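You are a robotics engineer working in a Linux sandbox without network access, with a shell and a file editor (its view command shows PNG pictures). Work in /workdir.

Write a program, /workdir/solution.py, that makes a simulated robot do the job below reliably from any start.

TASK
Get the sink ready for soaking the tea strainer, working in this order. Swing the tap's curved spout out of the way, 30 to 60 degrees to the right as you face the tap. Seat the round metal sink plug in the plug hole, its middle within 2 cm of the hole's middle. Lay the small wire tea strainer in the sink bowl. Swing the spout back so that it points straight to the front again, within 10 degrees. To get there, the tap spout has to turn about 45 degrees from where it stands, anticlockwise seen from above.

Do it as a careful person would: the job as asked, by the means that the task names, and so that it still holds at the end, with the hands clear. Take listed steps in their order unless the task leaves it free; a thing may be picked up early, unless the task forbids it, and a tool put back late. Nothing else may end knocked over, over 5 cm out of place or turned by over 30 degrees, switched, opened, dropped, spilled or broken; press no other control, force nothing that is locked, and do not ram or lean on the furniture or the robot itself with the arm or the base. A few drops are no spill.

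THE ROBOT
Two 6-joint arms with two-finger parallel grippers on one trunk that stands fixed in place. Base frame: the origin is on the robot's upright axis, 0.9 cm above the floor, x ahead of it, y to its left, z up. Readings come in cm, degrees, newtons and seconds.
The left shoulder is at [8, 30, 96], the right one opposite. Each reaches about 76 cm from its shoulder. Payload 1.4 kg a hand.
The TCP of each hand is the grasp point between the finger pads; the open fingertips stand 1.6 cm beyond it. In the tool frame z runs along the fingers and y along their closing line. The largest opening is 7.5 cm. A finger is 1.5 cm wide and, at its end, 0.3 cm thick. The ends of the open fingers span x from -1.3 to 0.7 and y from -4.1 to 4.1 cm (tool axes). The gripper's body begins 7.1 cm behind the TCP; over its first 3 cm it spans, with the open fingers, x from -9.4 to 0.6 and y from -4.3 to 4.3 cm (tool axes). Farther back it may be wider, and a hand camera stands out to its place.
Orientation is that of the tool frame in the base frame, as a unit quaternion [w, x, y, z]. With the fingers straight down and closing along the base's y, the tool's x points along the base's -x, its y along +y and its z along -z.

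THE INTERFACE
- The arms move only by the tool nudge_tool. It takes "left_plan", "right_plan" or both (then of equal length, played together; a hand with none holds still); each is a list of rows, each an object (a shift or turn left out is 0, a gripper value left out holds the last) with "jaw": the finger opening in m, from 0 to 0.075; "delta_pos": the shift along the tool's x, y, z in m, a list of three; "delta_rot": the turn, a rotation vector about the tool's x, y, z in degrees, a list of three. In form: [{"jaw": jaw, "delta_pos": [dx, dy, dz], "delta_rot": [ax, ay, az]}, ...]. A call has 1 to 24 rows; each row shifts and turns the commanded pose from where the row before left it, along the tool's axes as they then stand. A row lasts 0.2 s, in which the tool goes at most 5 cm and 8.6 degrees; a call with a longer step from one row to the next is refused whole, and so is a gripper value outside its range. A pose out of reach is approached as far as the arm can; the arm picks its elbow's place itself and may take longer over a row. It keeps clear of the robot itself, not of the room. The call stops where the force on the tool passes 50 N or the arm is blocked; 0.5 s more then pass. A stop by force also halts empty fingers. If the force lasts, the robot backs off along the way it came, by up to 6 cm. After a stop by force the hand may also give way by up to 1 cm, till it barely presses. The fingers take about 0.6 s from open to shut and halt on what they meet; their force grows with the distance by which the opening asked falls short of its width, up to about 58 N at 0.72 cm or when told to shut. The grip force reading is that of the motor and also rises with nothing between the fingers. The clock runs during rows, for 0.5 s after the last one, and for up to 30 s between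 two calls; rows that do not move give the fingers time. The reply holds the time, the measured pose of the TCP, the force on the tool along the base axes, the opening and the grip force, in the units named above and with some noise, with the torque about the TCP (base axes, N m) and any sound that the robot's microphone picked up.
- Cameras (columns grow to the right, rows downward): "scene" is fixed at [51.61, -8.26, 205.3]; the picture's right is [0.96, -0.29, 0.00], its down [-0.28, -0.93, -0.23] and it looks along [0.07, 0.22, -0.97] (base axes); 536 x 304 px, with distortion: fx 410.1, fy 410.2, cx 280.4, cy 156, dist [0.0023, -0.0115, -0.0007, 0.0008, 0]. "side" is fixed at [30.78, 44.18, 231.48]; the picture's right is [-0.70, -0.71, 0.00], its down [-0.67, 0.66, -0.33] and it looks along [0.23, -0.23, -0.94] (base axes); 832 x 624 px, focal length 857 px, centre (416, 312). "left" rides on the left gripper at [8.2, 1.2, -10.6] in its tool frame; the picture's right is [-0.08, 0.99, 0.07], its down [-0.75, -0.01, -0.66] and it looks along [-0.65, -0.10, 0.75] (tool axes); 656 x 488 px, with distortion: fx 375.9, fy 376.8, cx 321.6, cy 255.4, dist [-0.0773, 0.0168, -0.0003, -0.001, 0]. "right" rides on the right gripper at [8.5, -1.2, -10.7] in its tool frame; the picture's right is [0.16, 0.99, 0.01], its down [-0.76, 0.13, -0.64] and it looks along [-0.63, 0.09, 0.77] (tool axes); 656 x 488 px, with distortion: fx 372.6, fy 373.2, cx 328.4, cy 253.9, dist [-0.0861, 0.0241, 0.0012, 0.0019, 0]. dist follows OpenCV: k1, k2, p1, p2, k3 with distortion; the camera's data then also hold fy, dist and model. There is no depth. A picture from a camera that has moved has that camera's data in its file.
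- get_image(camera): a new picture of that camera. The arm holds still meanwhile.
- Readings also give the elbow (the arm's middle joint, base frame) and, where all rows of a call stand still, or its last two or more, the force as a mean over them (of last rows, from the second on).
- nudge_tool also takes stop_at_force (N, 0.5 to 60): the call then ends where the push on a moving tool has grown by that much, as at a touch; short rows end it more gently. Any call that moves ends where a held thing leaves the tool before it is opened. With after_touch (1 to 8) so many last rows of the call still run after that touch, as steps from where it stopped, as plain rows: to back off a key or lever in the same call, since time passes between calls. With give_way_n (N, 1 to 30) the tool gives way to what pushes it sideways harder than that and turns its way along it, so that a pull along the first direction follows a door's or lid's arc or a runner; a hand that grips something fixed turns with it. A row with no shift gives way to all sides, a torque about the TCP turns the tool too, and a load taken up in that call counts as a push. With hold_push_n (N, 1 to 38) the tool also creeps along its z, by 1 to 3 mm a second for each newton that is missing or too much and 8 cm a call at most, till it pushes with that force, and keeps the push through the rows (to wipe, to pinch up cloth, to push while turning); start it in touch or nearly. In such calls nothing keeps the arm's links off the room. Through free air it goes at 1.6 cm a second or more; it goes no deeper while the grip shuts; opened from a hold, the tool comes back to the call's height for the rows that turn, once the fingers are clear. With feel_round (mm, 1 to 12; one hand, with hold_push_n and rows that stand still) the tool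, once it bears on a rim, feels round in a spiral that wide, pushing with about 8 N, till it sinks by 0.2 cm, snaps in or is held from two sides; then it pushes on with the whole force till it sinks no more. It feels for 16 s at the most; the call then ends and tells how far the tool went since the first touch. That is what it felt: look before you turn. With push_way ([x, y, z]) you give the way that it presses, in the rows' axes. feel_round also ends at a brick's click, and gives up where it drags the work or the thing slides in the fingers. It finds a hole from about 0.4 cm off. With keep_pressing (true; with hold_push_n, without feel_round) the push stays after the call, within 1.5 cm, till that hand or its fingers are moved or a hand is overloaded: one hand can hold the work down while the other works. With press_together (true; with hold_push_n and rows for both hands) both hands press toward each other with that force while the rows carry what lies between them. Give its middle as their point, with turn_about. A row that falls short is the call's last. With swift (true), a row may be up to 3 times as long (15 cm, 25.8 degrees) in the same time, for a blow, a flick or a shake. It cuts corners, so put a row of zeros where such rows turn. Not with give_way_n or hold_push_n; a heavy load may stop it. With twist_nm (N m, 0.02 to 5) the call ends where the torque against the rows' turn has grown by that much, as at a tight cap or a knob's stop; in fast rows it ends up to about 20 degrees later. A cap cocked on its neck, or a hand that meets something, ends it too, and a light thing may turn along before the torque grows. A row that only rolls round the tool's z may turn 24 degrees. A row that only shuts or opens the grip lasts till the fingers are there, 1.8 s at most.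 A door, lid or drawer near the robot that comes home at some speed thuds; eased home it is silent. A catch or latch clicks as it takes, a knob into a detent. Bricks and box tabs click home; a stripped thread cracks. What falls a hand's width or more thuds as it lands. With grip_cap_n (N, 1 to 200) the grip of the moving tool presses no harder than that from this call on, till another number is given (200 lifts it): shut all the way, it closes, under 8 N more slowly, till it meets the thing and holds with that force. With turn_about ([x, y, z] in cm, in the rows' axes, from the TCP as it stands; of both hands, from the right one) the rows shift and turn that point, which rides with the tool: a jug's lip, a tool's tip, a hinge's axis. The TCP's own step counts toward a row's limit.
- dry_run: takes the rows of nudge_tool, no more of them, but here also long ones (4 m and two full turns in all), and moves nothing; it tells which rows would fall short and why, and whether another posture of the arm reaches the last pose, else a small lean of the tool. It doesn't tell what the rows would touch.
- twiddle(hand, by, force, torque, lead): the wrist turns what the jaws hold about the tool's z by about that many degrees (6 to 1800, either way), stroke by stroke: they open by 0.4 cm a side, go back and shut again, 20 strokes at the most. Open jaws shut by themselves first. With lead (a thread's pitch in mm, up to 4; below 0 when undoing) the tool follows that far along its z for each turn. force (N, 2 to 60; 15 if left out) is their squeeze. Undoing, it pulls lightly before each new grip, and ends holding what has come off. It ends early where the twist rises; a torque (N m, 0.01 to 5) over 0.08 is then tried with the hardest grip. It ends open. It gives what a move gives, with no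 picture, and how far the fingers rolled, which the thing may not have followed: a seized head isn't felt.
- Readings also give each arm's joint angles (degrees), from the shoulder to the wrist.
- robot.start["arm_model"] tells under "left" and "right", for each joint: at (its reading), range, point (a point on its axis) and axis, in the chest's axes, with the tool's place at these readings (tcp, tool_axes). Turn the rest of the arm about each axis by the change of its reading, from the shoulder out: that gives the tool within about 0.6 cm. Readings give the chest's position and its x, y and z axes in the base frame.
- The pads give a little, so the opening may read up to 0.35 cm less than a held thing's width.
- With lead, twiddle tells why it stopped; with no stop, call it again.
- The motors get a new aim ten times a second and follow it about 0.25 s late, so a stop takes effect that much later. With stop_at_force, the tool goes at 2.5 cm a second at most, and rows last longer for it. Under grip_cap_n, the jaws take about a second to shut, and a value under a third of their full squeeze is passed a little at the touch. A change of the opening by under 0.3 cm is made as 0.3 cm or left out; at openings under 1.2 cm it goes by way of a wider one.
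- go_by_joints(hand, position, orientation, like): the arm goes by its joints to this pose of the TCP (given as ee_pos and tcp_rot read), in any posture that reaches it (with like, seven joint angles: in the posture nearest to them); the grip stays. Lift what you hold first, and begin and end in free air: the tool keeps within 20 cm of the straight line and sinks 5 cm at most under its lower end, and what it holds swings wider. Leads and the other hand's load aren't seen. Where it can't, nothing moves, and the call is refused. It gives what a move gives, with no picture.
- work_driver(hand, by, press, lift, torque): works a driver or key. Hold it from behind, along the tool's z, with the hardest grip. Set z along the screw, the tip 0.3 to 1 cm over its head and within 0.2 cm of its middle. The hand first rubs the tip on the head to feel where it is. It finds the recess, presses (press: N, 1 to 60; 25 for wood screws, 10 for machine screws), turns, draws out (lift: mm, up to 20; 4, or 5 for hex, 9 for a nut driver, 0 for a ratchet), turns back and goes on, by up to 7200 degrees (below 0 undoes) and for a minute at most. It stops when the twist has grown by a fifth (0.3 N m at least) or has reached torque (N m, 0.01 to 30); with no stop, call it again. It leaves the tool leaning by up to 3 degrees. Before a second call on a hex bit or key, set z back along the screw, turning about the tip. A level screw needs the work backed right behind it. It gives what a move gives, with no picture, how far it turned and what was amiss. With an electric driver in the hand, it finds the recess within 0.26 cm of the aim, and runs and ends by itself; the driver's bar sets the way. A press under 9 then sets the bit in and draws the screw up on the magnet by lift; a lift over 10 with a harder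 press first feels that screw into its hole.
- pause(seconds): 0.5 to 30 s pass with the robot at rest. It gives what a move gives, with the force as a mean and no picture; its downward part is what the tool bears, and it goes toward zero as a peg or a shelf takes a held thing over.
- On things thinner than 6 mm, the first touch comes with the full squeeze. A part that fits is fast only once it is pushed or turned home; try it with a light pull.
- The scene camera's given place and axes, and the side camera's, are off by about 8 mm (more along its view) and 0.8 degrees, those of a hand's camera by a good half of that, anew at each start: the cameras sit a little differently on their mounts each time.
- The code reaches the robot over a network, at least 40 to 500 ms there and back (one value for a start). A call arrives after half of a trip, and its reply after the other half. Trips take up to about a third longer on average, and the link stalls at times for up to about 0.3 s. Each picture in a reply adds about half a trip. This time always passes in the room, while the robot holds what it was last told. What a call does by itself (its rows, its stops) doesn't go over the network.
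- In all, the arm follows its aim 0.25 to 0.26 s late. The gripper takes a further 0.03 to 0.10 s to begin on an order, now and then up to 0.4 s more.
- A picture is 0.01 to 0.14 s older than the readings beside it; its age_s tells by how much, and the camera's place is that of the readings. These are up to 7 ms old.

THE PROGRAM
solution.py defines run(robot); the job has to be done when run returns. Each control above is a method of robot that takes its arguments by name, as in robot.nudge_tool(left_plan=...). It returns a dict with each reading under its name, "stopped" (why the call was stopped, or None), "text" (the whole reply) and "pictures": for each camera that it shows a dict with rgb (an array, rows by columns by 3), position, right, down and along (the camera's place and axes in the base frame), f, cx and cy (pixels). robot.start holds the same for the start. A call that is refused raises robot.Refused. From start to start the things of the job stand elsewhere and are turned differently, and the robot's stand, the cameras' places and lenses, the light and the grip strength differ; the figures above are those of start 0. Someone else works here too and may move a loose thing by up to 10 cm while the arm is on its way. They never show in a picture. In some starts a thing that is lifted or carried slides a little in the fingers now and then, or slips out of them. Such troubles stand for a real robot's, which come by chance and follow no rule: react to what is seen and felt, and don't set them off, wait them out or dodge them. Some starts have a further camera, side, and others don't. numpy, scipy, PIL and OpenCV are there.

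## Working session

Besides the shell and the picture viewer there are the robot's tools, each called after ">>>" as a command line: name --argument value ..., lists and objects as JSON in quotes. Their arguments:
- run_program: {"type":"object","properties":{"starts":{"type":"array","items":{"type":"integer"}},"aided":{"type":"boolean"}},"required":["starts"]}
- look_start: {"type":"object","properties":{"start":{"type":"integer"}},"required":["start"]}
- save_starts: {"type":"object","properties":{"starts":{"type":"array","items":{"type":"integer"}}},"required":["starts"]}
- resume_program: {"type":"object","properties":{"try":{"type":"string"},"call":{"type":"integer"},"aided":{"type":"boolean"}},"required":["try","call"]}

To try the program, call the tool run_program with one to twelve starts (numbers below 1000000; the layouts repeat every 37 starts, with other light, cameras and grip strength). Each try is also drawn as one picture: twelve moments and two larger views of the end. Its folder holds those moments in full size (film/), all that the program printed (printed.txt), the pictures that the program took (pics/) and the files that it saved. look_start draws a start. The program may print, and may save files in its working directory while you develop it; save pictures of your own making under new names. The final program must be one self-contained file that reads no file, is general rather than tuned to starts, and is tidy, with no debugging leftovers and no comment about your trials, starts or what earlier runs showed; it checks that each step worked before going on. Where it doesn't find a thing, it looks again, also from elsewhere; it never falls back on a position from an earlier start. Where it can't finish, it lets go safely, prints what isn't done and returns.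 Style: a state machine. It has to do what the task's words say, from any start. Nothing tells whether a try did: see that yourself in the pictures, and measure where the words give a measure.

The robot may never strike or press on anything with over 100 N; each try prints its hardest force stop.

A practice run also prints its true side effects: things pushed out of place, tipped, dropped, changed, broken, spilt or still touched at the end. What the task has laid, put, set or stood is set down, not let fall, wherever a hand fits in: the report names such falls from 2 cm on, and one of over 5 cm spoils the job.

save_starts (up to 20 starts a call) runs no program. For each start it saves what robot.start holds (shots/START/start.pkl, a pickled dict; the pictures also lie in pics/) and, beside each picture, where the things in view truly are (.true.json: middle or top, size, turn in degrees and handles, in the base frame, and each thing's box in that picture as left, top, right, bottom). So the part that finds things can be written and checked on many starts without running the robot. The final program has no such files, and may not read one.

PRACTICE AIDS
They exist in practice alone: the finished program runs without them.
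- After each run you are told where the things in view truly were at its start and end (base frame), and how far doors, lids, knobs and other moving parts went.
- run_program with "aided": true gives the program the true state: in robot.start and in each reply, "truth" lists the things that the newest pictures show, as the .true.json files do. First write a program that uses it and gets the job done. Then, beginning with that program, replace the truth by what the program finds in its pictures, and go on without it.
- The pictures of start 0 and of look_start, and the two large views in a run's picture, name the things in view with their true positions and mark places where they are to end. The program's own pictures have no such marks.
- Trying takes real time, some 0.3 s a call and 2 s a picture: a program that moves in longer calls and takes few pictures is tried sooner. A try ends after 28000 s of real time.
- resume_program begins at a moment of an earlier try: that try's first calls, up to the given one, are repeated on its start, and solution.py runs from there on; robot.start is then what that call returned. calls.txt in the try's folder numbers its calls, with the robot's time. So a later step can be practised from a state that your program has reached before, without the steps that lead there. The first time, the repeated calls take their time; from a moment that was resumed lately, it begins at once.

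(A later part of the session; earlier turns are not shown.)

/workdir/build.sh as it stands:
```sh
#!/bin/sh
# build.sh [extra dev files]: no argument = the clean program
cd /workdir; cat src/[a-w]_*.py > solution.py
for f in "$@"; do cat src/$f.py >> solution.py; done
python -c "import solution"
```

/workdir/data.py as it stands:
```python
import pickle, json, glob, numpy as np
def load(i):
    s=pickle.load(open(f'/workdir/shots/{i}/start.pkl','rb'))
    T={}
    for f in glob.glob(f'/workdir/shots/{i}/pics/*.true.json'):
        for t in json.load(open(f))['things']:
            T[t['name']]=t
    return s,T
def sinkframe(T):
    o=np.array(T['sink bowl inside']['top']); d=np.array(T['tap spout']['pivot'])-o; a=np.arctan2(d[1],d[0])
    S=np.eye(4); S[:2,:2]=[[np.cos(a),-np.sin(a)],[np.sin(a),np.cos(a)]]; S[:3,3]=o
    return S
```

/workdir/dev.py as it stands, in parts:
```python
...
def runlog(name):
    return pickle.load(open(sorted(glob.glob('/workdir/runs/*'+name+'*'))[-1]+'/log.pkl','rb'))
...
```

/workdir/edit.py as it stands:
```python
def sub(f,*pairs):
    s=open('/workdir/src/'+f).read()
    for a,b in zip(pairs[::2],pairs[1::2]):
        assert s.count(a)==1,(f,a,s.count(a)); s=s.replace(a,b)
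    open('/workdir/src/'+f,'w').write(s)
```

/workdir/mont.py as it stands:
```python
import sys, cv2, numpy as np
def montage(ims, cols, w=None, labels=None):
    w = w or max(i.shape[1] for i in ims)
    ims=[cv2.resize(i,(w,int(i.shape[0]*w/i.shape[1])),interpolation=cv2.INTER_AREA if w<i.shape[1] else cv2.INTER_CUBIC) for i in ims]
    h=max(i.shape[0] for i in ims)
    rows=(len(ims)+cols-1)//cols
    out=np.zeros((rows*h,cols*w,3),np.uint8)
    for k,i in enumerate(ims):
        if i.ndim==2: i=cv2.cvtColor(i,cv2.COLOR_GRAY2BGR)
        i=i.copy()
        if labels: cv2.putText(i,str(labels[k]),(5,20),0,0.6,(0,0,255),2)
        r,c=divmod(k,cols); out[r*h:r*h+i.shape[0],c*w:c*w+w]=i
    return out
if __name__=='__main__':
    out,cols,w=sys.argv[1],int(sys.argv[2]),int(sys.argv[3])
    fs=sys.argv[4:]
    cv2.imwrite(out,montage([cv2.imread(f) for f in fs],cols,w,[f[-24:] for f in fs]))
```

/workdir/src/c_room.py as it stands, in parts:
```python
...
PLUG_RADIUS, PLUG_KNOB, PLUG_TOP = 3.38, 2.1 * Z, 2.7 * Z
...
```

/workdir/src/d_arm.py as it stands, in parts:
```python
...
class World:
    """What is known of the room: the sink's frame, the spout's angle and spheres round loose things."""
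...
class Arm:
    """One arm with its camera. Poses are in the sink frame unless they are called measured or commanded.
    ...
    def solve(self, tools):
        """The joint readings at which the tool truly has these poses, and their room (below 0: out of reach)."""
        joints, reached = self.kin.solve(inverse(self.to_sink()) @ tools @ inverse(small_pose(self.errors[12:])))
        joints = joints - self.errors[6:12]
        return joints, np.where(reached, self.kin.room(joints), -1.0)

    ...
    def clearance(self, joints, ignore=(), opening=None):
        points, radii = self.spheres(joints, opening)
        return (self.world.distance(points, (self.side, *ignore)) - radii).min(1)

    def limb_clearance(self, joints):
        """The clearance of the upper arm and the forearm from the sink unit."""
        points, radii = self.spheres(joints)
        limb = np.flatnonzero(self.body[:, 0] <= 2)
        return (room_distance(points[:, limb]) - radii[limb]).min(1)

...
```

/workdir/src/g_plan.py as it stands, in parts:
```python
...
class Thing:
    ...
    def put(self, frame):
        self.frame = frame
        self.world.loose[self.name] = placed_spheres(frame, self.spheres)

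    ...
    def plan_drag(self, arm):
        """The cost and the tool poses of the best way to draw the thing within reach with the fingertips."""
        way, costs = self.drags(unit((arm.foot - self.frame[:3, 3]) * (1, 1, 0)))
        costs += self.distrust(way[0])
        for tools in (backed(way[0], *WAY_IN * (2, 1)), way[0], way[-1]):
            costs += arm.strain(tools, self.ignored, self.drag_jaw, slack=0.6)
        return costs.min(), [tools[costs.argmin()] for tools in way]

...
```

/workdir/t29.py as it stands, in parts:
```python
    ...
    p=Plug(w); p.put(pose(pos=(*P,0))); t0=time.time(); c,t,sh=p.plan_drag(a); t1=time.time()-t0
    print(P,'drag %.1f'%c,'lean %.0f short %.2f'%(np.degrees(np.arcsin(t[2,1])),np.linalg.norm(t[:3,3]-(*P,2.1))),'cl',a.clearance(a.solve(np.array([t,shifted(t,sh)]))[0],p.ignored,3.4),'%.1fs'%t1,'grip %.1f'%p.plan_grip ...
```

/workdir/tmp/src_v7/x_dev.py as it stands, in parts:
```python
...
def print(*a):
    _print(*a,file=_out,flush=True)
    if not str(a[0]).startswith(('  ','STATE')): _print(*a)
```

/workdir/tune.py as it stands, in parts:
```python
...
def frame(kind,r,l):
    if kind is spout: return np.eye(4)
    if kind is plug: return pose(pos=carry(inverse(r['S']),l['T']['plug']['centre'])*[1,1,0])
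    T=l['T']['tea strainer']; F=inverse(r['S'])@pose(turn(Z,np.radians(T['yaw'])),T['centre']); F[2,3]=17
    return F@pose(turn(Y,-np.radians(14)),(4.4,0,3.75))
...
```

```bash
cd /workdir && cat src/g_plan.py; cat src/c_room.py
```

```text
# ---------------------------------------------------------------- choosing grips and places

WAY_IN = np.array([1.1, 2.3])
WAY_TO_SPOUT = np.array([3.6, 0.0])


@dataclass
class Grips:
    """Ways to take a thing: tool poses, the thing's frame in the shut hand, its width there, openings and costs."""

    tools: np.ndarray
    held: np.ndarray
    widths: np.ndarray
    jaws: np.ndarray
    costs: np.ndarray


def unlikeness(tools, tool):
    return (((tools - tool) * (3, 3, 3, 0.4)) ** 2).sum((1, 2))


class Thing:
    """A loose thing of the job: where it was last seen, and what went wrong with it so far."""

    name, spheres, worth_a_look = "", None, 0.0
    drag_jaw, drag_push, seat_push = 0.0, 0.0, 0.0

    def __init__(self, world):
        self.world, self.frame, self.set_by_hand = world, None, False
        self.missed_at, self.failed_tools = None, []

    def put(self, frame):
        self.frame = frame
        self.world.loose[self.name] = placed_spheres(frame, self.spheres)

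    def plan_place(self, arm, held, places):
        """The cost and the tool pose of the best of the places for the thing when it is held so."""
        tools = places[0] @ inverse(held)
        costs = places[1] + arm.strain(tools, self.ignored)
        best = np.argsort(costs)[:100]
        costs = costs[best] + 0.5 * arm.strain(backed(tools[best], *WAY_IN), self.ignored)
        return costs.min(), tools[best[costs.argmin()]]

    def plan_grip(self, arm, places):
        """The cost and the index of the best grip from which the thing can also be put down."""
        grips = self.grips()
        tips = (grips.tools @ grid([0], (-2.4, 2.4), (-1, 1.2), [1]).T)[:, :3].transpose(0, 2, 1)
        crowding = np.maximum(1.5 - self.world.loose_distance(tips, self.ignored).min(1), 0)
        costs = (grips.costs + 2 * crowding ** 2 + self.distrust(grips.tools) + arm.strain(grips.tools, self.ignored)
                 + 0.5 * arm.strain(backed(grips.tools, *WAY_IN * (2, 1)), self.ignored))
        best = (np.inf, None)
        for k in best_apart(grips.held[:, :3].reshape(-1, 12), -costs, np.tile((0.15, 0.15, 0.15, 2.5), 3), 40):
            if costs[k] < best[0]:
                cost = costs[k] + self.plan_place(arm, grips.held[k], places)[0]
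                best = (cost, k) if cost < best[0] else best
        return best

    def adjust_grip(self, arm, choice):
        """The index of the best grip close to a chosen one, once the thing and the hand have been seen anew."""
        grips = self.grips()
        changes = unlikeness(grips.tools, grips.tools[choice])
        near = np.argsort(changes)[:30]
        return near[np.argmin(4 * changes[near] + grips.costs[near] + arm.strain(grips.tools[near], self.ignored))]

    def plan_drag(self, arm):
        """The cost and the tool poses of the best way to draw the thing within reach with the fingertips."""
        way, costs = self.drags(unit((arm.foot - self.frame[:3, 3]) * (1, 1, 0)))
        costs += self.distrust(way[0])
        for tools in (backed(way[0], *WAY_IN * (2, 1)), way[0], way[-1]):
            costs += arm.strain(tools, self.ignored, self.drag_jaw, slack=0.6)
        return costs.min(), [tools[costs.argmin()] for tools in way]

    def distrust(self, tools):
        return sum(4 * np.exp(-unlikeness(tools, failed)) for failed in self.failed_tools)

    @property
    def ignored(self):
        return self.name, "left", "right"


class Plug(Thing):
    name, spheres, worth_a_look = "plug", PLUG_SPHERES, 0.46
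    drag_jaw, drag_push, seat_push = 3.1, 0.0, 8.0

    def off_hole(self):
        return np.linalg.norm(self.frame[:2, 3] - HOLE[:2])

    def scan(self, edges, about):
        """The likeliest frames in a picture, with their scores, on the surface round a point."""
        return [find_plug(edges), find_plug(edges, about, 2)]

    def refit(self, edges):
        frame, score = find_plug(edges, self.frame[:3, 3], 2)
        return frame if score > 0.4 else None

    def drags(self, toward):
        """Pinches of the knob, rolled to keep the camera off the floor, that shove it sideways and then pull."""
        options = grid(np.arange(-30, 31, 3), np.arange(50, 69), np.arange(-60, 61, 5), (0.7, 0.95, 1.15, 1.35))
        (yaw, pitch, roll), short = np.radians(options[:, :3].T), options[:, 3:]
        rots = attitude(bearing(-toward) + yaw, pitch) @ turn(Z, roll)
        first = backed(pose(rots, self.frame[:3, 3] + PLUG_KNOB), short, 0)
        sideways = unit(rots[:, :, 1] * (1, 1, 0) * (rots[:, :, 1] @ toward)[:, None])
        way = [first, pitched(shifted(first, 2 * sideways + 0.2 * Z), toward, 0.07),
               pitched(shifted(first, (HOLE - self.frame[:3, 3]) / 2), toward, 0.2)]
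        return way, 30 * rots[:, 2, 1] ** 2 + 8 * short[:, 0] ** 2

    def grips(self):
        yaw, pitch, lean = np.radians(grid(np.arange(-180, 180, 6), np.arange(-12, 61, 4), np.arange(-30, 31, 10))).T
        tools = backed(pose(attitude(yaw, pitch, lean), self.frame[:3, 3] + PLUG_KNOB), 0.5, 0)
        held = inverse(tools) @ pose(turn(Z, yaw), self.frame[:3, 3])
        costs = 2 * (np.arccos(np.cos(pitch) * np.cos(lean)) - 0.2) ** 2 + 50 * tools[:, 2, 1] ** 2
        return Grips(tools, held, np.full(len(tools), 2.0), 4.5 - 1.5 * np.abs(tools[:, 2, 1]), costs)

    def places(self, other):
        """Frames in which the plug may be set on the hole, and their costs."""
        yaw, tilt = np.radians(grid(np.arange(-180, 180, 6), (-4, 0, 4))).T
        return pose(turn(Z, yaw) @ turn(Y, tilt), HOLE + np.outer(np.abs(tilt), 2 * Z)), 1000 * tilt ** 2


class Strainer(Thing):
    name, spheres, worth_a_look = "strainer", STRAINER_SPHERES, 0.37
    drag_jaw, drag_push, seat_push = 0.0, 4.0, 3.0

    def in_bowl(self):
        return self.frame is not None and self.frame[2, 3] < COUNTER / 2

    def laid_at(self, x, y, z, yaw):
        """Its frames at these spots, both upright and lying the way it does now."""
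        lyings = LYINGS[sorted({0, np.argmax(LYINGS[:, 2, :3] @ self.frame[2, :3])})]
        return (level_pose(x, y, z, yaw)[:, None] @ lyings).reshape(-1, 4, 4)

    def scan(self, edges, about):
        return [find_strainer(edges, level_under(about), lying) for lying in LYINGS]

    def refit(self, edges):
        frame, _ = fit_strainer(edges, self.frame, (0.5, 0.5, 0.3, 0.02, 0.01, 0.02))
        rim = edges.shown(strainer_rim(), frame)
        if len(rim) < len(strainer_rim()) / 4:
            return self.frame
        return frame if edges.match(rim, frame)[0] > 0.41 else None

    def drags(self, toward):
        """Pulls with the shut fingertips down in the cup."""
        yaw, pitch, roll = np.radians(grid(np.arange(-20, 21, 5), np.arange(30, 71, 2), np.arange(-80, 81, 10))).T
        rots = attitude(bearing(-toward) + yaw, pitch) @ turn(Z, roll)
        first = pose(rots, self.frame[:3, 3] + 0.5 * toward - 1.8 * Z - rots @ FINGERTIP)
        return [first, shifted(first, 7 * toward)], 4 * pitch ** 2 + roll ** 2

    def grips(self):
        return Grips(*map(np.concatenate, zip(self.handle_grips(), self.rim_grips())))

    def handle_grips(self):
        """Grips across the handle. In a skew one the closing fingers turn the strainer square to themselves."""
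        options = grid((-6, -8), (0, 180), np.arange(-20, 21, 10), np.arange(-10, 56, 5))
        along, (way, skew, pitch) = options[:, 0], np.radians(options[:, 1:].T)
        points = carry(self.frame, np.outer(along, X))
        points[:, 2] = np.maximum(points[:, 2], level_under(points) + 1.6 * np.cos(pitch) + 0.5 * np.sin(pitch) - 0.2)
        square = bearing(self.frame[:3, 0]) + way
        held = inverse(pose(attitude(square, pitch), points)) @ self.frame
        costs = 2 * (pitch - 0.2) ** 2 + 25 * skew ** 2 + 0.1 * way - 0.1 * along
        widths = np.full(len(way), 1.78 * abs(self.frame[2, 2]))
        return pose(attitude(square + skew, pitch), points), held, widths, widths + 2.5, costs

    def rim_grips(self):
        """Pinches of the cup's rim, away from the handle; the fingers may slope inward with the cup's wall."""
        options = grid(np.arange(-120, 121, 10), (-90, 90), np.arange(0, 66, 5), (0, 12, 24))
        around, side, pitch, slope = np.radians(options.T)
        points = carry(UPRIGHT, 3.2 * turn(Z, around) @ X) - np.outer(0.5 * np.sin(pitch), Z)
        wall = turn(Z, around + side) @ turn(X, np.sign(side) * slope)
        tools = self.frame @ inverse(UPRIGHT) @ pose(wall @ attitude(0, pitch), points)
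        too_low = np.maximum(level_under(self.frame[:3, 3]) + 2.5 - tools[:, 2, 3], 0)
        costs = 2 * (pitch - 0.2) ** 2 + 3 + np.cos(around) + 10 * (slope - 0.1) ** 2 + 20 * too_low
        return tools, inverse(tools) @ self.frame, np.full(len(side), 0.5), np.full(len(side), 3.2), costs

    def places(self, other):
        return [np.concatenate(part) for part in zip(self.bowl_places(), self.relay_places(other))]

    def footprints(self, frames):
        return self.spheres[:, :3] @ frames[:, :3, :3].transpose(0, 2, 1) + frames[:, None, :3, 3]

    def bowl_places(self):
        """New frames in which it may be laid on the bowl's floor, clear of the walls and the plug, and their costs."""
        x, y, yaw = grid(np.arange(-12, 13, 2), np.arange(-16, 17, 2), np.radians(np.arange(-180, 180, 10))).T
        frames = self.laid_at(x, y, 0, yaw)
        points = self.footprints(frames)
        free = np.minimum(-box_distance(points, (0, 0), (17, 21.5), 4), box_distance(points, HOLE[:2], (4, 4), 4))
        free = (free - self.spheres[:, 3]).min(1)
        away = np.linalg.norm((frames - self.frame) @ (-5, 0, 0, 1), axis=1)
        costs = 0.5 * np.maximum(3.5 - free, 0) ** 2 + np.maximum(9 - away, 0)
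        frames, costs = frames[free > 1.2], costs[free > 1.2]
        frames = (frames[:, None] @ pose(turn(Y, np.radians([-10, -5, 0, 8, 16])))).reshape(-1, 4, 4)
        frames[:, 2, 3] = -(frames[:, 2, :3] @ STRAINER_FEET.T).min(1)
        return frames, (costs[:, None] + (5, 1, 0, 1, 5)).ravel()

    def relay_places(self, other):
        """Frames on the counter from which the other arm can take it on, and their costs."""
        x, y, yaw = grid(np.arange(-26, 8, 3), np.arange(-44, -8, 3), np.radians(np.arange(-180, 180, 15))).T
        frames = self.laid_at(x, y, COUNTER, yaw)
        points = self.footprints(frames)
        on_top = np.minimum(box_distance(points, (0, 0), (19, 23.5), 5), points[..., 0] - FRONT - 2).min(1) > 1.5
        frames = frames[on_top & (self.world.loose_distance(points, self.ignored).min(1) > 3.5)]
        handles, heading = frames[:, :3, 3] - 6 * frames[:, :3, 0], bearing(frames[:, :3, 0])
        costs = np.min([other.strain(pose(attitude(heading + way, pitch), handles), self.ignored) + 0.3 * way + pitch
                        for way in (0, np.pi) for pitch in (0.35, 0.55, 0.75)], 0)
        usable = (costs < 6) & (not self.in_bowl())
        return frames[usable], costs[usable] + 8


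def plan_swing(arm, first, last):
    """The cost and the tool poses of the best way to lead the spout by its mouth from one angle to another."""
    options = grid(np.radians(np.arange(-80, 81, 5)), np.radians(np.arange(50, 126, 5)), (1, 0.5, 0), (0.7, -0.3))
    yaw, pitch, follow, depth = options.T
    ignored = ("spout", "left", "right")

    def tools(angle):
        mouth = spout_line(angle)[-1] + 2.7 * Z
        return backed(pose(attitude(yaw + follow * angle, pitch), mouth), -depth[:, None], 0)

    costs = (pitch - np.pi / 2) ** 2 + 1.5 * (1 - follow) + 3 * (0.7 - depth)
    for angle in (first, last):
        costs += (0.8 * (yaw - (1 - follow) * angle) ** 2 + arm.strain(tools(angle), ignored)
                  + arm.strain(backed(tools(angle), *2 * WAY_TO_SPOUT), ignored))
    return costs.min(), [tools(angle)[costs.argmin()] for angle in np.linspace(first, last, 10)]


# ---------------------------------------------------------------- the sink unit's shape
# Sink frame: origin in the middle of the bowl's floor, x toward the tap, y to the left, z up.

COUNTER, RIM = 17.0, 17.3
FRONT, BACK, LEFT_WALL = -31.5, 30.4, 42.5
HOLE = np.array([3.0, 0.0, 0.0])
TAP = np.array([23.5, 0.0, 0.0])
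SPOUT_REACH, SPOUT_BEND, SPOUT_MOUTH, SPOUT_RADIUS = 19.0, 42.8, 37.4, 1.05
DRAIN_RINGS = ((4.56, 0.0), (3.05, 0.0), (2.03, 0.2))
PLUG_RADIUS, PLUG_KNOB, PLUG_TOP = 3.38, 2.1 * Z, 2.7 * Z
FINGERTIP = np.array([0.4, 0.0, 1.55])
PLUG_SPHERES = np.r_[np.c_[circle(2.8, 0.6, 8), np.full(8, 0.6)], [(0, 0, 1.7, 1.1)]]
STRAINER_SPHERES = np.r_[np.c_[circle(2.3, -1.0, 6), np.full(6, 1.4)], [(0, 0, -2.0, 1.9), (4.2, 0, -0.2, 0.6)],
                         grid((-6, -8.5, -11, -13.6), (-0.5, 0.5), [-0.1], [0.4])]
STRAINER_FEET = np.r_[grid([-14], (-0.6, 0.6), (-0.3, 0.05)), circle(3.5, 0.05, 12), [(-0.9, 0, -3.8)]]
UPRIGHT = pose(turn(Y, np.radians(-13.8)), (0, 0, 3.9))
OVERTURNED = pose(turn(X, np.pi), (0, 0, 0.15))
LYINGS = np.r_[[UPRIGHT, OVERTURNED], pose(turn(Y, -0.21) @ turn(X, np.radians([-77, -54, 54, 77])), (0, 0, 3.6))]


def box_distance(points, centre, half, corner=0.0):
    """Signed distance to a box with rounded corners, in as many dimensions as centre has."""
    over = np.abs(points[..., :len(centre)] - centre) - half + corner
    return np.linalg.norm(np.maximum(over, 0), axis=-1) + np.minimum(over.max(-1), 0) - corner


def level_under(points):
    return np.where(box_distance(points, (0, 0), (18.45, 22.97), 4.85) < 0, 0.0, COUNTER)


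def spout_line(angle):
    """The middle line of the spout from its foot to its mouth, swung anticlockwise by angle."""
    bend = np.linspace(0, np.pi, 25)
    rise, drop = np.linspace(27, SPOUT_BEND - 1, 12), np.linspace(SPOUT_BEND - 0.7, SPOUT_MOUTH, 8)
    out = np.r_[0 * rise, SPOUT_REACH / 2 * (1 - np.cos(bend)), 0 * drop + SPOUT_REACH]
    up = np.r_[rise, SPOUT_BEND + SPOUT_REACH / 2 * np.sin(bend), drop]
    return TAP + np.outer(out, turn(Z, angle) @ -X) + np.outer(up, Z)


def spout_distance(points, angle):
    local = (points - TAP) @ turn(Z, angle)
    out, side, up = -local[..., 0], local[..., 1], local[..., 2]
    arc = np.hypot(out - SPOUT_REACH / 2, up - SPOUT_BEND) - SPOUT_REACH / 2
    mouth = np.hypot(out - SPOUT_REACH, np.maximum(SPOUT_MOUTH - up, 0))
    return np.hypot(np.where(up > SPOUT_BEND, arc, mouth), side) - SPOUT_RADIUS - 0.2


def room_distance(points):
    """Distance to the counter, the bowl, the walls, the shelf and the tap's body with its lever."""
    x, y, z = points[..., 0], points[..., 1], points[..., 2]
    beside = np.maximum(-box_distance(points, (0, 0), (17.3, 21.8), 4.5), FRONT - x)
    above = z - np.where(np.abs(y) < 27.5, RIM, COUNTER)
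    top = np.hypot(np.maximum(beside, 0), np.maximum(above, 0)) + np.minimum(np.maximum(beside, above), 0)
    floor = np.maximum(z, FRONT - 4 - x)
    column = np.hypot(np.hypot(x - TAP[0], y), np.maximum(z - SPOUT_BEND, 0)) - 2.5
    lever = box_distance(points, (TAP[0], -4, 25), (2.5, 4, 9))
    shelf = box_distance(points, (20, -80, 76), (12, 60, 16))
    return np.min([top, floor, column, lever, shelf, BACK - x, LEFT_WALL - y], 0)


def arm_spheres(kin):
    """Spheres that cover the arm in the model's posture: rows of link, x, y, z, radius."""
    _, shoulder, elbow, wrist = kin.points[:4]
    across, rows = kin.axes[1], []
    centre = carry(kin.tool, kin.centre_in_tool)
    tube = turn(across, np.arctan2(6, 24.5)) @ unit(wrist - elbow)
    motor = unit(kin.points[4] - centre)
    rows += [(1, *(shoulder + share * (elbow - shoulder)), 3.7) for share in (0.5, 0.67, 0.84, 1)]
    for side in (-1.2, 1.2):
        rows += [(2, *(wrist - back * tube + side * across), 1.8 if back else 3.0) for back in np.arange(0, 21, 2.5)]
    rows += [(3, *(centre + out * motor), 3.5) for out in (4, 7)]
    rows += [(3, *((centre + wrist) / 2), 3.8), (4, *centre, 3.2)]
    hand = [(-4.4, 0, -13, 3.0), (-4.4, 0, -10, 3.0)]
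    hand += [(x, y, z, 1.2) for x, y, z in grid((-8.4, -4.4, -0.4), (-3.4, 3.4), (-9, -6.8))]
    rows += [(5, *carry(kin.tool, row[:3]), row[3]) for row in hand]
    return np.array(rows)


def camera_spheres(camera):
    """The hand camera and its stalk in the tool frame: rows of x, y, z, radius."""
    cube = camera[:3, 3] - 2.0 * camera[:3, 2]
    root = np.array([-2.0, 0.0, cube[2]])
    return np.array([(*cube, 1.8)] + [(*(root + share * (cube - root)), 0.8) for share in (0.3, 0.5, 0.7)])


def finger_spheres(opening, tips=True):
    shape = [(-4.0, 0.7, -3.0, 0.8), (-0.4, 1.3, -5.3, 1.2), (-5.5, 1.3, -5.3, 1.2)]
    if tips:
        shape += [(-0.2, 0.15, 1.2, 0.4), (-0.1, 0.3, -1.2, 0.7), (-2.5, 0.3, -1.2, 0.5)]
    return np.array([(x, side * (opening / 2 + y), z, r) for x, y, z, r in shape for side in (-1, 1)])


def placed_spheres(frame, spheres):
    return np.c_[carry(frame, spheres[:, :3]), spheres[:, 3]]


def spheres_distance(points, spheres):
    distance, nearest = KDTree(spheres[:, :3]).query(points)
    return distance - spheres[nearest, 3]
```

```bash
cd /workdir && ./build.sh && awk 'length>120' solution.py; wc -l solution.py; cat t54.py; cat src/x_resume.py; cat src/x_dev.py
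```

```text
1698 solution.py
from dev import *
for name,lay,h in (('052_start3036',2,'left'),('036_start2112',3,'right'),('037_start3000',3,'right')):
    L=runlog(name); l=[x for x in L if x['tag']=='drag_plug'][0]
    s=load(lay); s=s[0] if isinstance(s,tuple) else s
    class R: start=s
    w=World(); w.sink=l['sink']; w.spout=l['spout']
    a=Arm(R,h,w); a.errors=l['err']; a.camera=l['cam']
    P=l['found'][0][1][:3,3]; toward=unit((a.foot-P)*(1,1,0)); print(name,P,np.degrees(a.errors[6:12]))
    o=grid(np.arange(-45,46,3),np.arange(40,75,.5),np.arange(-80,81,4)); yaw,pitch,roll=np.radians(o.T)
    rots=attitude(bearing(-toward)+yaw,pitch)@turn(Z,roll)
    for short in (.7,1.0,1.35,1.6,1.8,2.0,2.3):
        T=backed(pose(rots,P+PLUG_KNOB),short,0); q,room=a.solve(T); ok=np.flatnonzero((room>.04))
        if not len(ok): print(short,'none'); continue
        c=a.clearance(q[ok],('left','right'),3.1); k=ok[c.argmax()]
        print('  ',short,'cl %.2f'%c.max(),'limb %.2f'%a.limb_clearance(q[k])[0],o[k],'lean %.0f'%np.degrees(np.arcsin(T[k,2,1])),'elbow %.0f'%np.degrees(q[k,2]))

_init0=_R.__init__
def _init1(s,r):
    _init0(s,r); s.start=dict(r.start); s.start['pictures']={}
    for c in ('scene','side','left','right'):
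        try: s.start['pictures'][c]=s.get_image(c)['pictures'][c]
        except Exception: pass
_R.__init__=_init1
_w0=World.__init__
def _w1(s): _w0(s); s.spout=0.78
World.__init__=_w1
_a0=Arm.__init__
def _a1(s,robot,side,world):
    _a0(s,robot,side,world)
    if side==RESYNC:
        q=s.joints; s.jaw=s.opening
        s.play(s.kin.forward(q+np.outer(np.linspace(.1,1,10),np.radians([0,-22,0,0,0,0]))))
        q=s.joints; q2=q.copy(); q2[1]=np.radians(50); q2[2]=np.radians(25)
        s.play(s.kin.forward(np.linspace(q,q2,10)))
        try: s.play([shifted(s.commanded,k*unit(s.measured[:3,3]-s.kin.foot)) for k in range(1,8)])
        except Setback as e: print('  resync',e)
        s.play(s.kin.forward(np.linspace(s.joints,q,10)))
Arm.__init__=_a1
RESYNC='left'


# ---- dev logging (never in the final program)
import pickle, time as _time, traceback, sys
np.set_printoptions(precision=1,suppress=True,linewidth=200)
_D=dict(T={},S=None,log=[],state='')
def _tr(rep):
    for x in rep.get('truth') or []: _D['T'][x['name']]=x
    T=_D['T']
    if _D['S'] is None and 'sink bowl inside' in T and 'tap spout' in T:
        o=np.array(T['sink bowl inside']['top']); d=np.array(T['tap spout']['pivot'])-o; _D['S']=pose(turn(Z,np.arctan2(d[1],d[0])),o)
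class _R:
    def __init__(s,r): s.r=r; s.start=r.start; s.Refused=r.Refused; _tr(r.start)
    def get_image(s,camera):
        rep=s.r.get_image(camera=camera); _tr(rep); _D['pic']=rep['pictures'][camera]; return rep
    def nudge_tool(s,**k):
        rep=s.r.nudge_tool(**k); _tr(rep); _D['n']=_D.get('n',0)+1; return rep
    def __getattr__(s,n): return getattr(s.r,n)
def _wrap(owner,name,after):
    f=owner[name] if isinstance(owner,dict) else getattr(owner,name)
    def g(*a,**k):
        r=None
        try: r=f(*a,**k); return r
        finally: after(r,*a,**k)
    owner.__setitem__(name,g) if isinstance(owner,dict) else setattr(owner,name,g)
def _desc(t):
    R=t[:3,:3]; return '%s y%.0f p%.0f l%.0f'%(t[:3,3],np.degrees(np.arctan2(-R[0,1],R[1,1])),np.degrees(np.arctan2(-R[2,0],-R[2,2])),np.degrees(np.arcsin(R[2,1])))
def _played(r,a,*x,**k):
    if a.world.sink is None: return
    rep=a.reply; _D.setdefault('moves',[]).append(dict(h=a.side,aims=a.kin.solve(np.array(x[0]))[0],cmd=a.kin.solve(a.commanded)[0][0],q=a.joints,qm=a.kin.solve(a.measured)[0][0],F=a.force,T=rep[a.side+'_torque'],jaw=a.jaw,text=rep['text'])); who=[f.name for f in traceback.extract_stack() if f.name in('travel','settle','glide','set_jaw','release')]
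    print('    ',who[0] if who else '',a.side[0],'t%.0f'%rep['time'],_desc(a.tool),'lag',a.commanded[:3,3]-a.measured[:3,3],'F',a.force.round(),'w',a.opening,rep[a.side+'_finger_force'],'cl%.1f'%a.clearance(a.joints[None],('plug','strainer'),4.5)[0],rep['stopped'] or '',*[l for l in rep['text'].split('\n') if not l.startswith(('left','right','time','chest','hardest'))])
def _looked(r,a):
    if r is None: return
    _D['log'].append(dict(h=a.side,tag=_D['state'],pic=_D['pic'],true=a.tool,cam=a.camera,q=a.joints,w=a.opening,T=dict(_D['T']),S=_D['S'],s=r[1],err=a.errors.copy(),sink=a.world.sink,loose=dict(a.world.loose),spout=a.world.spout,found=[]))
    print('   look',len(_D['log'])-1,'%.2f'%r[1],_desc(a.tool))
def _found(kind,top=False):
    def f(r,*a,**k):
        if r is None or r[0] is None: return
        if not top and any(f.name=='scan' for f in traceback.extract_stack()): return
        if kind=='fit': r=(r[0],a[0].match(strainer_rim(),r[0])[0])
        T,S=_D['T'],_D['S']; v=r[0]; tr=''
        _D['log'][-1]['found'].append((kind,v,r[1]))
        try:
            if kind=='spout': v=np.degrees(v).round(1); tr=T['tap spout']['now']
            elif kind=='plug': v=v[:3,3]; tr=carry(inverse(S),T['plug']['centre'])-1.35*Z,T['plug']['tilt']
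            else:
                v=carry(v,-4.75*X),round(np.degrees(bearing(v[:3,0]))),round(v[2,2]); t=T['tea strainer']
                tr=carry(inverse(S),t['centre'])+.4*Z,round(t['yaw']-np.degrees(bearing(S[:3,0]))),t['tilt']
        except Exception: pass
        print('   FOUND',kind,'%.2f'%r[1],v,'truth',tr)
    return f
def _glanced(r,a):
    if r is not None and not any(f.name=='look' for f in traceback.extract_stack()): _looked((r,9),a)
_wrap(Arm,'glance',_glanced)
_wrap(Thing,'adjust_grip',lambda r,t,a,c:r!=c and print('   adjusted',_desc(t.grips().tools[c]),'->',_desc(t.grips().tools[r])))
_JOBLINE=Job.__init__.__code__.co_firstlineno
_wrap(Arm,'play',_played); _wrap(Arm,'look',_looked)
for _k,_n in (('spout','find_spout'),('plug','find_plug'),('fit','fit_strainer')): _wrap(globals(),_n,_found(_k))
_wrap(globals(),'find_sink',lambda r,*a:print('   sink %.2f'%r[1]+('(%.0f)'%gap(r[0],_D['S'])[0] if _D['S'] is not None else '')))
_wrap(Thing,'plan_grip',lambda r,t,a,*x,**k:r and print('   plan',a.side,'%.1f'%r[0],*((_desc(t.grips().tools[r[1]]),t.grips().widths[r[1]]) if r[1] is not None else '')))
_wrap(Thing,'plan_drag',lambda r,t,a:r and print('   drag',a.side,'%.1f'%r[0],_desc(r[1][0])))
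for _c,_k in ((Plug,'plug'),(Strainer,'str')): _wrap(_c,'scan',lambda r,*a,_k=_k:r and _found(_k,True)(max(r,key=lambda x:x[1])))
def _state(n):
    f=getattr(Job,n)
    def g(s): _D['state']=n; print('STATE',n); return f(s)
    g.__name__=n; setattr(Job,n,g)
for _s in State:
    if hasattr(Job,_s.name.lower()): _state(_s.name.lower())
_run=run
def run(robot):
    try: _run(_R(robot))
    except Exception as e:
        print('  '+traceback.format_exc()); print('CRASH',repr(e))
    finally:
        pickle.dump(_D['log'],open('log.pkl','wb')); pickle.dump(_D.get('moves'),open('moves.pkl','wb'))
_out=open('trace.txt','w'); _print=print
def print(*a):
    _print(*a,file=_out,flush=True)
    if not str(a[0]).startswith(('  ','STATE')): _print(*a)
```

```bash
cd /workdir; cat chk.py; cat t52.py; cat t51.py; cat tr.sh
```

```text
import sys,glob,re,numpy as np
AB=dict(find_sink='K',swing_away='A',find_plug='p',take_plug='T',seat_plug='S',find_strainer='s',drag_strainer='d',drag_plug='D',take_strainer='t',lay_strainer='L',check_plug='c',swing_back='B')
num=lambda s:[float(x) for x in re.findall(r'-?\d+\.?\d*',s)]
for d in sorted(glob.glob('/workdir/runs/%s_*'%sys.argv[1])):
    try: L=open(d+'/trace.txt').read().split('\n')
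    except Exception: continue
    seq='';look=[];cl=[];F=[];sc={'plug':[],'str':[],'fit':[],'spout':[]};odd=[];sink=[];w=[];top=0
    for l in L:
        t=l.split()
        if not t: continue
        if t[0]=='STATE': seq+=AB.get(t[1],'?'); st=seq[-1]
        elif t[0]=='look': look.append(float(t[2]))
        elif t[0]=='sink': sink.append(t[1])
        elif t[0]=='Setback': seq+='!'
        elif t[0]=='FOUND':
            a,b=l.split('truth'); a,b=num(a),num(b); e=''
            if b: e=abs(a[1]-b[0]) if t[1]=='spout' else np.hypot(a[1]-b[0],a[2]-b[1]); e='(%.1f)'%e if e>(2 if t[1]=='spout' else .7) else ''
            sc[t[1]].append('%d'%round(100*a[0])+e)
        elif ' lag ' in l:
            cl.append((float(re.search(r' cl(\S+)',l)[1]),st,t[0])); F.append((round(np.linalg.norm(num(re.search(r' F (\[.*?\])',l)[1]))),st,t[0]))
            rest=re.search(r' cl\S+ *(.*)',l)[1]
            if rest.strip(): odd.append(st+':'+t[0]+':'+rest[:70])
            if t[0]=='set_jaw': w.append(re.search(r' w (\S+)',l)[1])
    print(d.split('start')[-1],seq,'sink',*sink,'look>=%.2f'%min(look),'cl',*min(cl),'F',*max(F),'w',*w)
    print('    ',*['%s %s;'%(k,' '.join(v)) for k,v in sc.items()],*odd[:4])
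from dev import *
rows=[]
for d in sorted(sum([glob.glob('runs/%s_*'%r) for r in sys.argv[1:]],[])):
    try: L=pickle.load(open(d+'/log.pkl','rb'))
    except Exception as e: print(d,type(e).__name__); continue
    l=L[-1]; T=l['T']
    if 'plug' not in T: continue
    p=carry(inverse(l['S']),T['plug']['centre'])-HOLE-1.35*Z
    s=[x for x in L if x['tag']=='seat_plug']
    if not s: continue
    R=s[-1]['true'][:3,:3]
    rows.append((np.hypot(*p[:2]),p[2],T['plug']['tilt'],np.degrees(np.arctan2(-R[2,0],-R[2,2])),np.degrees(np.arcsin(R[2,1])),s[-1]['w'],int(d.split('start')[1])%37))
print(*['%.1f z%.2f t%d p%.0f l%.0f w%.2f L%d |'%r for r in sorted(rows)])
from dev import *
import re
s=load(2); s=s[0] if isinstance(s,tuple) else s
class R: start=s
w=World(); A={h:Arm(R,h,w) for h in('left','right')}
for d in sorted(sum([glob.glob('runs/%s_*'%r) for r in sys.argv[1:]],[])):
    try: L=pickle.load(open(d+'/log.pkl','rb')); M=pickle.load(open(d+'/moves.pkl','rb'))
    except Exception: continue
    w.sink=L[0]['sink']; out=[]
    for l in L: A[l['h']].errors=l['err']
    for m in M:
        a=A[m['h']]; p,r=a.spheres(m['q'],3.0); dd=(room_distance(p[0])-r)[:22]; i=dd.argmin()
        f=re.findall(r'up to (\d+) N',m['text'])
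        if dd[i]<2.2 or f: out.append('%.1f#%d/e%.0f%s'%(dd[i],i if i<4 else 4+(i-4)%9,np.degrees(m['q'][2]),'!'+f[0] if f else ''))
    if out: print(d[5:],int(d.split('start')[1])%37,*out)
#!/bin/sh
# tr.sh run from-pattern lines
sed -n "/$2/,\$p" /workdir/runs/$1/trace.txt | grep -v "^     \(travel\|settle\)" | sed 's/array//g' | awk '/^   look/{printf "%s", $0; next}{print}' | cut -c1-170 | head -$3
```

```bash
cd /workdir && export OMP_NUM_THREADS=1 OPENBLAS_NUM_THREADS=1 && cp -r src tmp/src_v8 && cat > tmp/e1.py <<'E'
from edit import sub
sub('g_plan.py','np.arange(-60, 61, 5), (0.7, 0.95, 1.15, 1.35))','np.arange(-75, 76, 5), np.arange(0.75, 1.8, 0.2))','slack=0.6)','slack=0.2)')
E
PYTHONPATH=. python tmp/e1.py && ./build.sh && awk 'length>120' solution.py; cat dev.py | head -30; grep -l "STATE drag_" runs/*/trace.txt | tr '\n' ' '
```

```text
import sys,glob,pickle,time
exec(''.join(open(f).read() for f in sorted(glob.glob('/workdir/src/[a-w]_*.py'))))
from data import load,sinkframe
from mont import montage
np.set_printoptions(precision=2,suppress=True,linewidth=200)
def toolof(s,h):
    return pose(Rotation.from_quat(s[h+'_tcp_rot'],scalar_first=True).as_matrix(),s[h+'_ee_pos'])
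def draw(v,sets,k=1,box=None,gamma=1):
    im=v.rgb[:,:,::-1]; im=(255*(im/255.)**gamma).astype(np.uint8)
    x0,y0=0,0
    if box is not None:
        x0,y0,x1,y1=[int(b) for b in box]
        im=cv2.warpAffine(im,np.float32([[1,0,-x0],[0,1,-y0]]),(x1-x0,y1-y0))
    im=cv2.resize(im,None,fx=k,fy=k,interpolation=cv2.INTER_CUBIC)
    for pts,col in sets:
        for u in v.project(np.asarray(pts)[:,:3]):
            cv2.circle(im,tuple(np.round(((u-[x0,y0]+.5)*k-.5)*4).astype(int).tolist()),3,col,-1,16,2)
    return im
def runlog(name):
    return pickle.load(open(sorted(glob.glob('/workdir/runs/*'+name+'*'))[-1]+'/log.pkl','rb'))
_logs={}
def getv(r,key='true'):
    global _logs
    if r['d'] not in _logs: _logs={r['d']:pickle.load(open(r['d']+'/log.pkl','rb'))}
    l=_logs[r['d']][r['n']]; v=View(l['pic']); v.frame=r[key]@r['cam']; return v,l
def ortho(v,x0,x1,y0,y1,z,k=10):
    xs=np.arange(x1,x0,-1/k); ys=np.arange(y1,y0,-1/k)
    P=np.stack(np.broadcast_arrays(xs[:,None],ys[None],z),-1)
    return cv2.remap(v.rgb[:,:,::-1].copy(),np.float32(v.project(P)),None,cv2.INTER_CUBIC)
runs/023_start2021/trace.txt runs/026_start2001/trace.txt runs/026_start2038/trace.txt runs/026_start2075/trace.txt runs/026_start2112/trace.txt runs/026_start2149/trace.txt runs/027_start2112/trace.txt runs/027_start2186/trace.txt runs/027_start2223/trace.txt runs/027_start2260/trace.txt runs/027_start2297/trace.txt runs/028_start2091/trace.txt runs/028_start2112/trace.txt runs/028_start2334/trace.txt runs/028_start2371/trace.txt runs/028_start2408/trace.txt runs/030_start2091/trace.txt runs/033_start2097/trace.txt runs/033_start2112/trace.txt runs/033_start2445/trace.txt runs/033_start2482/trace.txt runs/036_start2112/trace.txt runs/037_start3000/trace.txt runs/044_start3036/trace.txt runs/052_start3036/trace.txt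 
```

```bash
cd /workdir && export OMP_NUM_THREADS=1 OPENBLAS_NUM_THREADS=1 && cat > t55.py <<'E'
from dev import *
import os
for name in '023_start2021 028_start2091 030_start2091 033_start2097 028_start2334 028_start2371 028_start2408 033_start2445 033_start2482 036_start2112 037_start3000 052_start3036'.split():
    try: L=runlog(name)
    except Exception as e: print(name,'nolog'); continue
    ls=[x for x in L if x['tag'].startswith('drag') and x['found']]
    if not ls: print(name,'none'); continue
    l=ls[0]; lay=int(name.split('start')[1])%37
    s=load(lay); s=s[0] if isinstance(s,tuple) else s
    class R: start=s
    w=World(); w.sink=l['sink']; w.spout=l.get('spout',.78); w.loose=l['loose']
    a=Arm(R,l['h'],w); a.errors=l['err']; a.camera=l['cam']
    th=(Plug if l['tag']=='drag_plug' else Strainer)(w); th.put(l['found'][0][1]); a.jaw=th.drag_jaw
    t=time.time(); c,way=th.plan_drag(a); t=time.time()-t
    q,room=a.solve(way[0])
    print(name,lay,th.name,'cost %.1f'%c,'%.1fs'%t,'short %.2f'%np.linalg.norm(way[0][:3,3]-th.frame[:3,3]-PLUG_KNOB),'cl %.2f limb %.2f'%(a.clearance(q,th.ignored,a.jaw)[0],a.limb_clearance(q)[0]),'elbow %.0f lean %.0f pitch %.0f'%(np.degrees(q[0,2]),np.degrees(np.arcsin(way[0][2,1])),np.degrees(np.arccos(-way[0][2,2]))))
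E
python t55.py
```

```text
023_start2021 23 strainer cost 5.5 0.2s short 3.40 cl 3.16 limb 9.54 elbow 34 lean 47 pitch 58
028_start2091 19 strainer cost 4.1 0.3s short 3.17 cl 3.38 limb 11.33 elbow 41 lean 31 pitch 54
030_start2091 nolog
033_start2097 25 strainer cost 8.6 0.1s short 3.62 cl 1.43 limb 10.71 elbow 41 lean -58 pitch 64
028_start2334 3 plug cost 36.6 3.9s short 1.55 cl 0.48 limb 0.50 elbow 25 lean -36 pitch 65
028_start2371 3 plug cost 38.6 3.3s short 1.35 cl 0.20 limb 0.20 elbow 25 lean -40 pitch 65
028_start2408 3 plug cost 36.2 4.0s short 1.35 cl 0.37 limb 0.37 elbow 22 lean -39 pitch 64
033_start2445 3 plug cost 38.0 4.9s short 1.55 cl 0.38 limb 0.41 elbow 26 lean -36 pitch 66
033_start2482 3 plug cost 32.9 4.0s short 1.35 cl 0.41 limb 0.49 elbow 24 lean -36 pitch 65
036_start2112 3 plug cost 38.8 4.6s short 1.35 cl 0.22 limb 0.22 elbow 23 lean -40 pitch 65
037_start3000 3 plug cost 39.1 4.0s short 1.55 cl 0.38 limb 0.38 elbow 22 lean -36 pitch 65
052_start3036 2 plug cost 41.7 2.3s short 1.75 cl 0.45 limb 0.45 elbow 25 lean 36 pitch 65
```

```bash
cd /workdir && export OMP_NUM_THREADS=1 OPENBLAS_NUM_THREADS=1 && cat > tmp/e1.py <<'E'
from edit import sub
sub('g_plan.py','np.arange(-75, 76, 5)','np.arange(-60, 61, 5)')
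E
PYTHONPATH=. python tmp/e1.py && ./build.sh x_dev && echo BUILD_OK
```

```text
BUILD_OK
```

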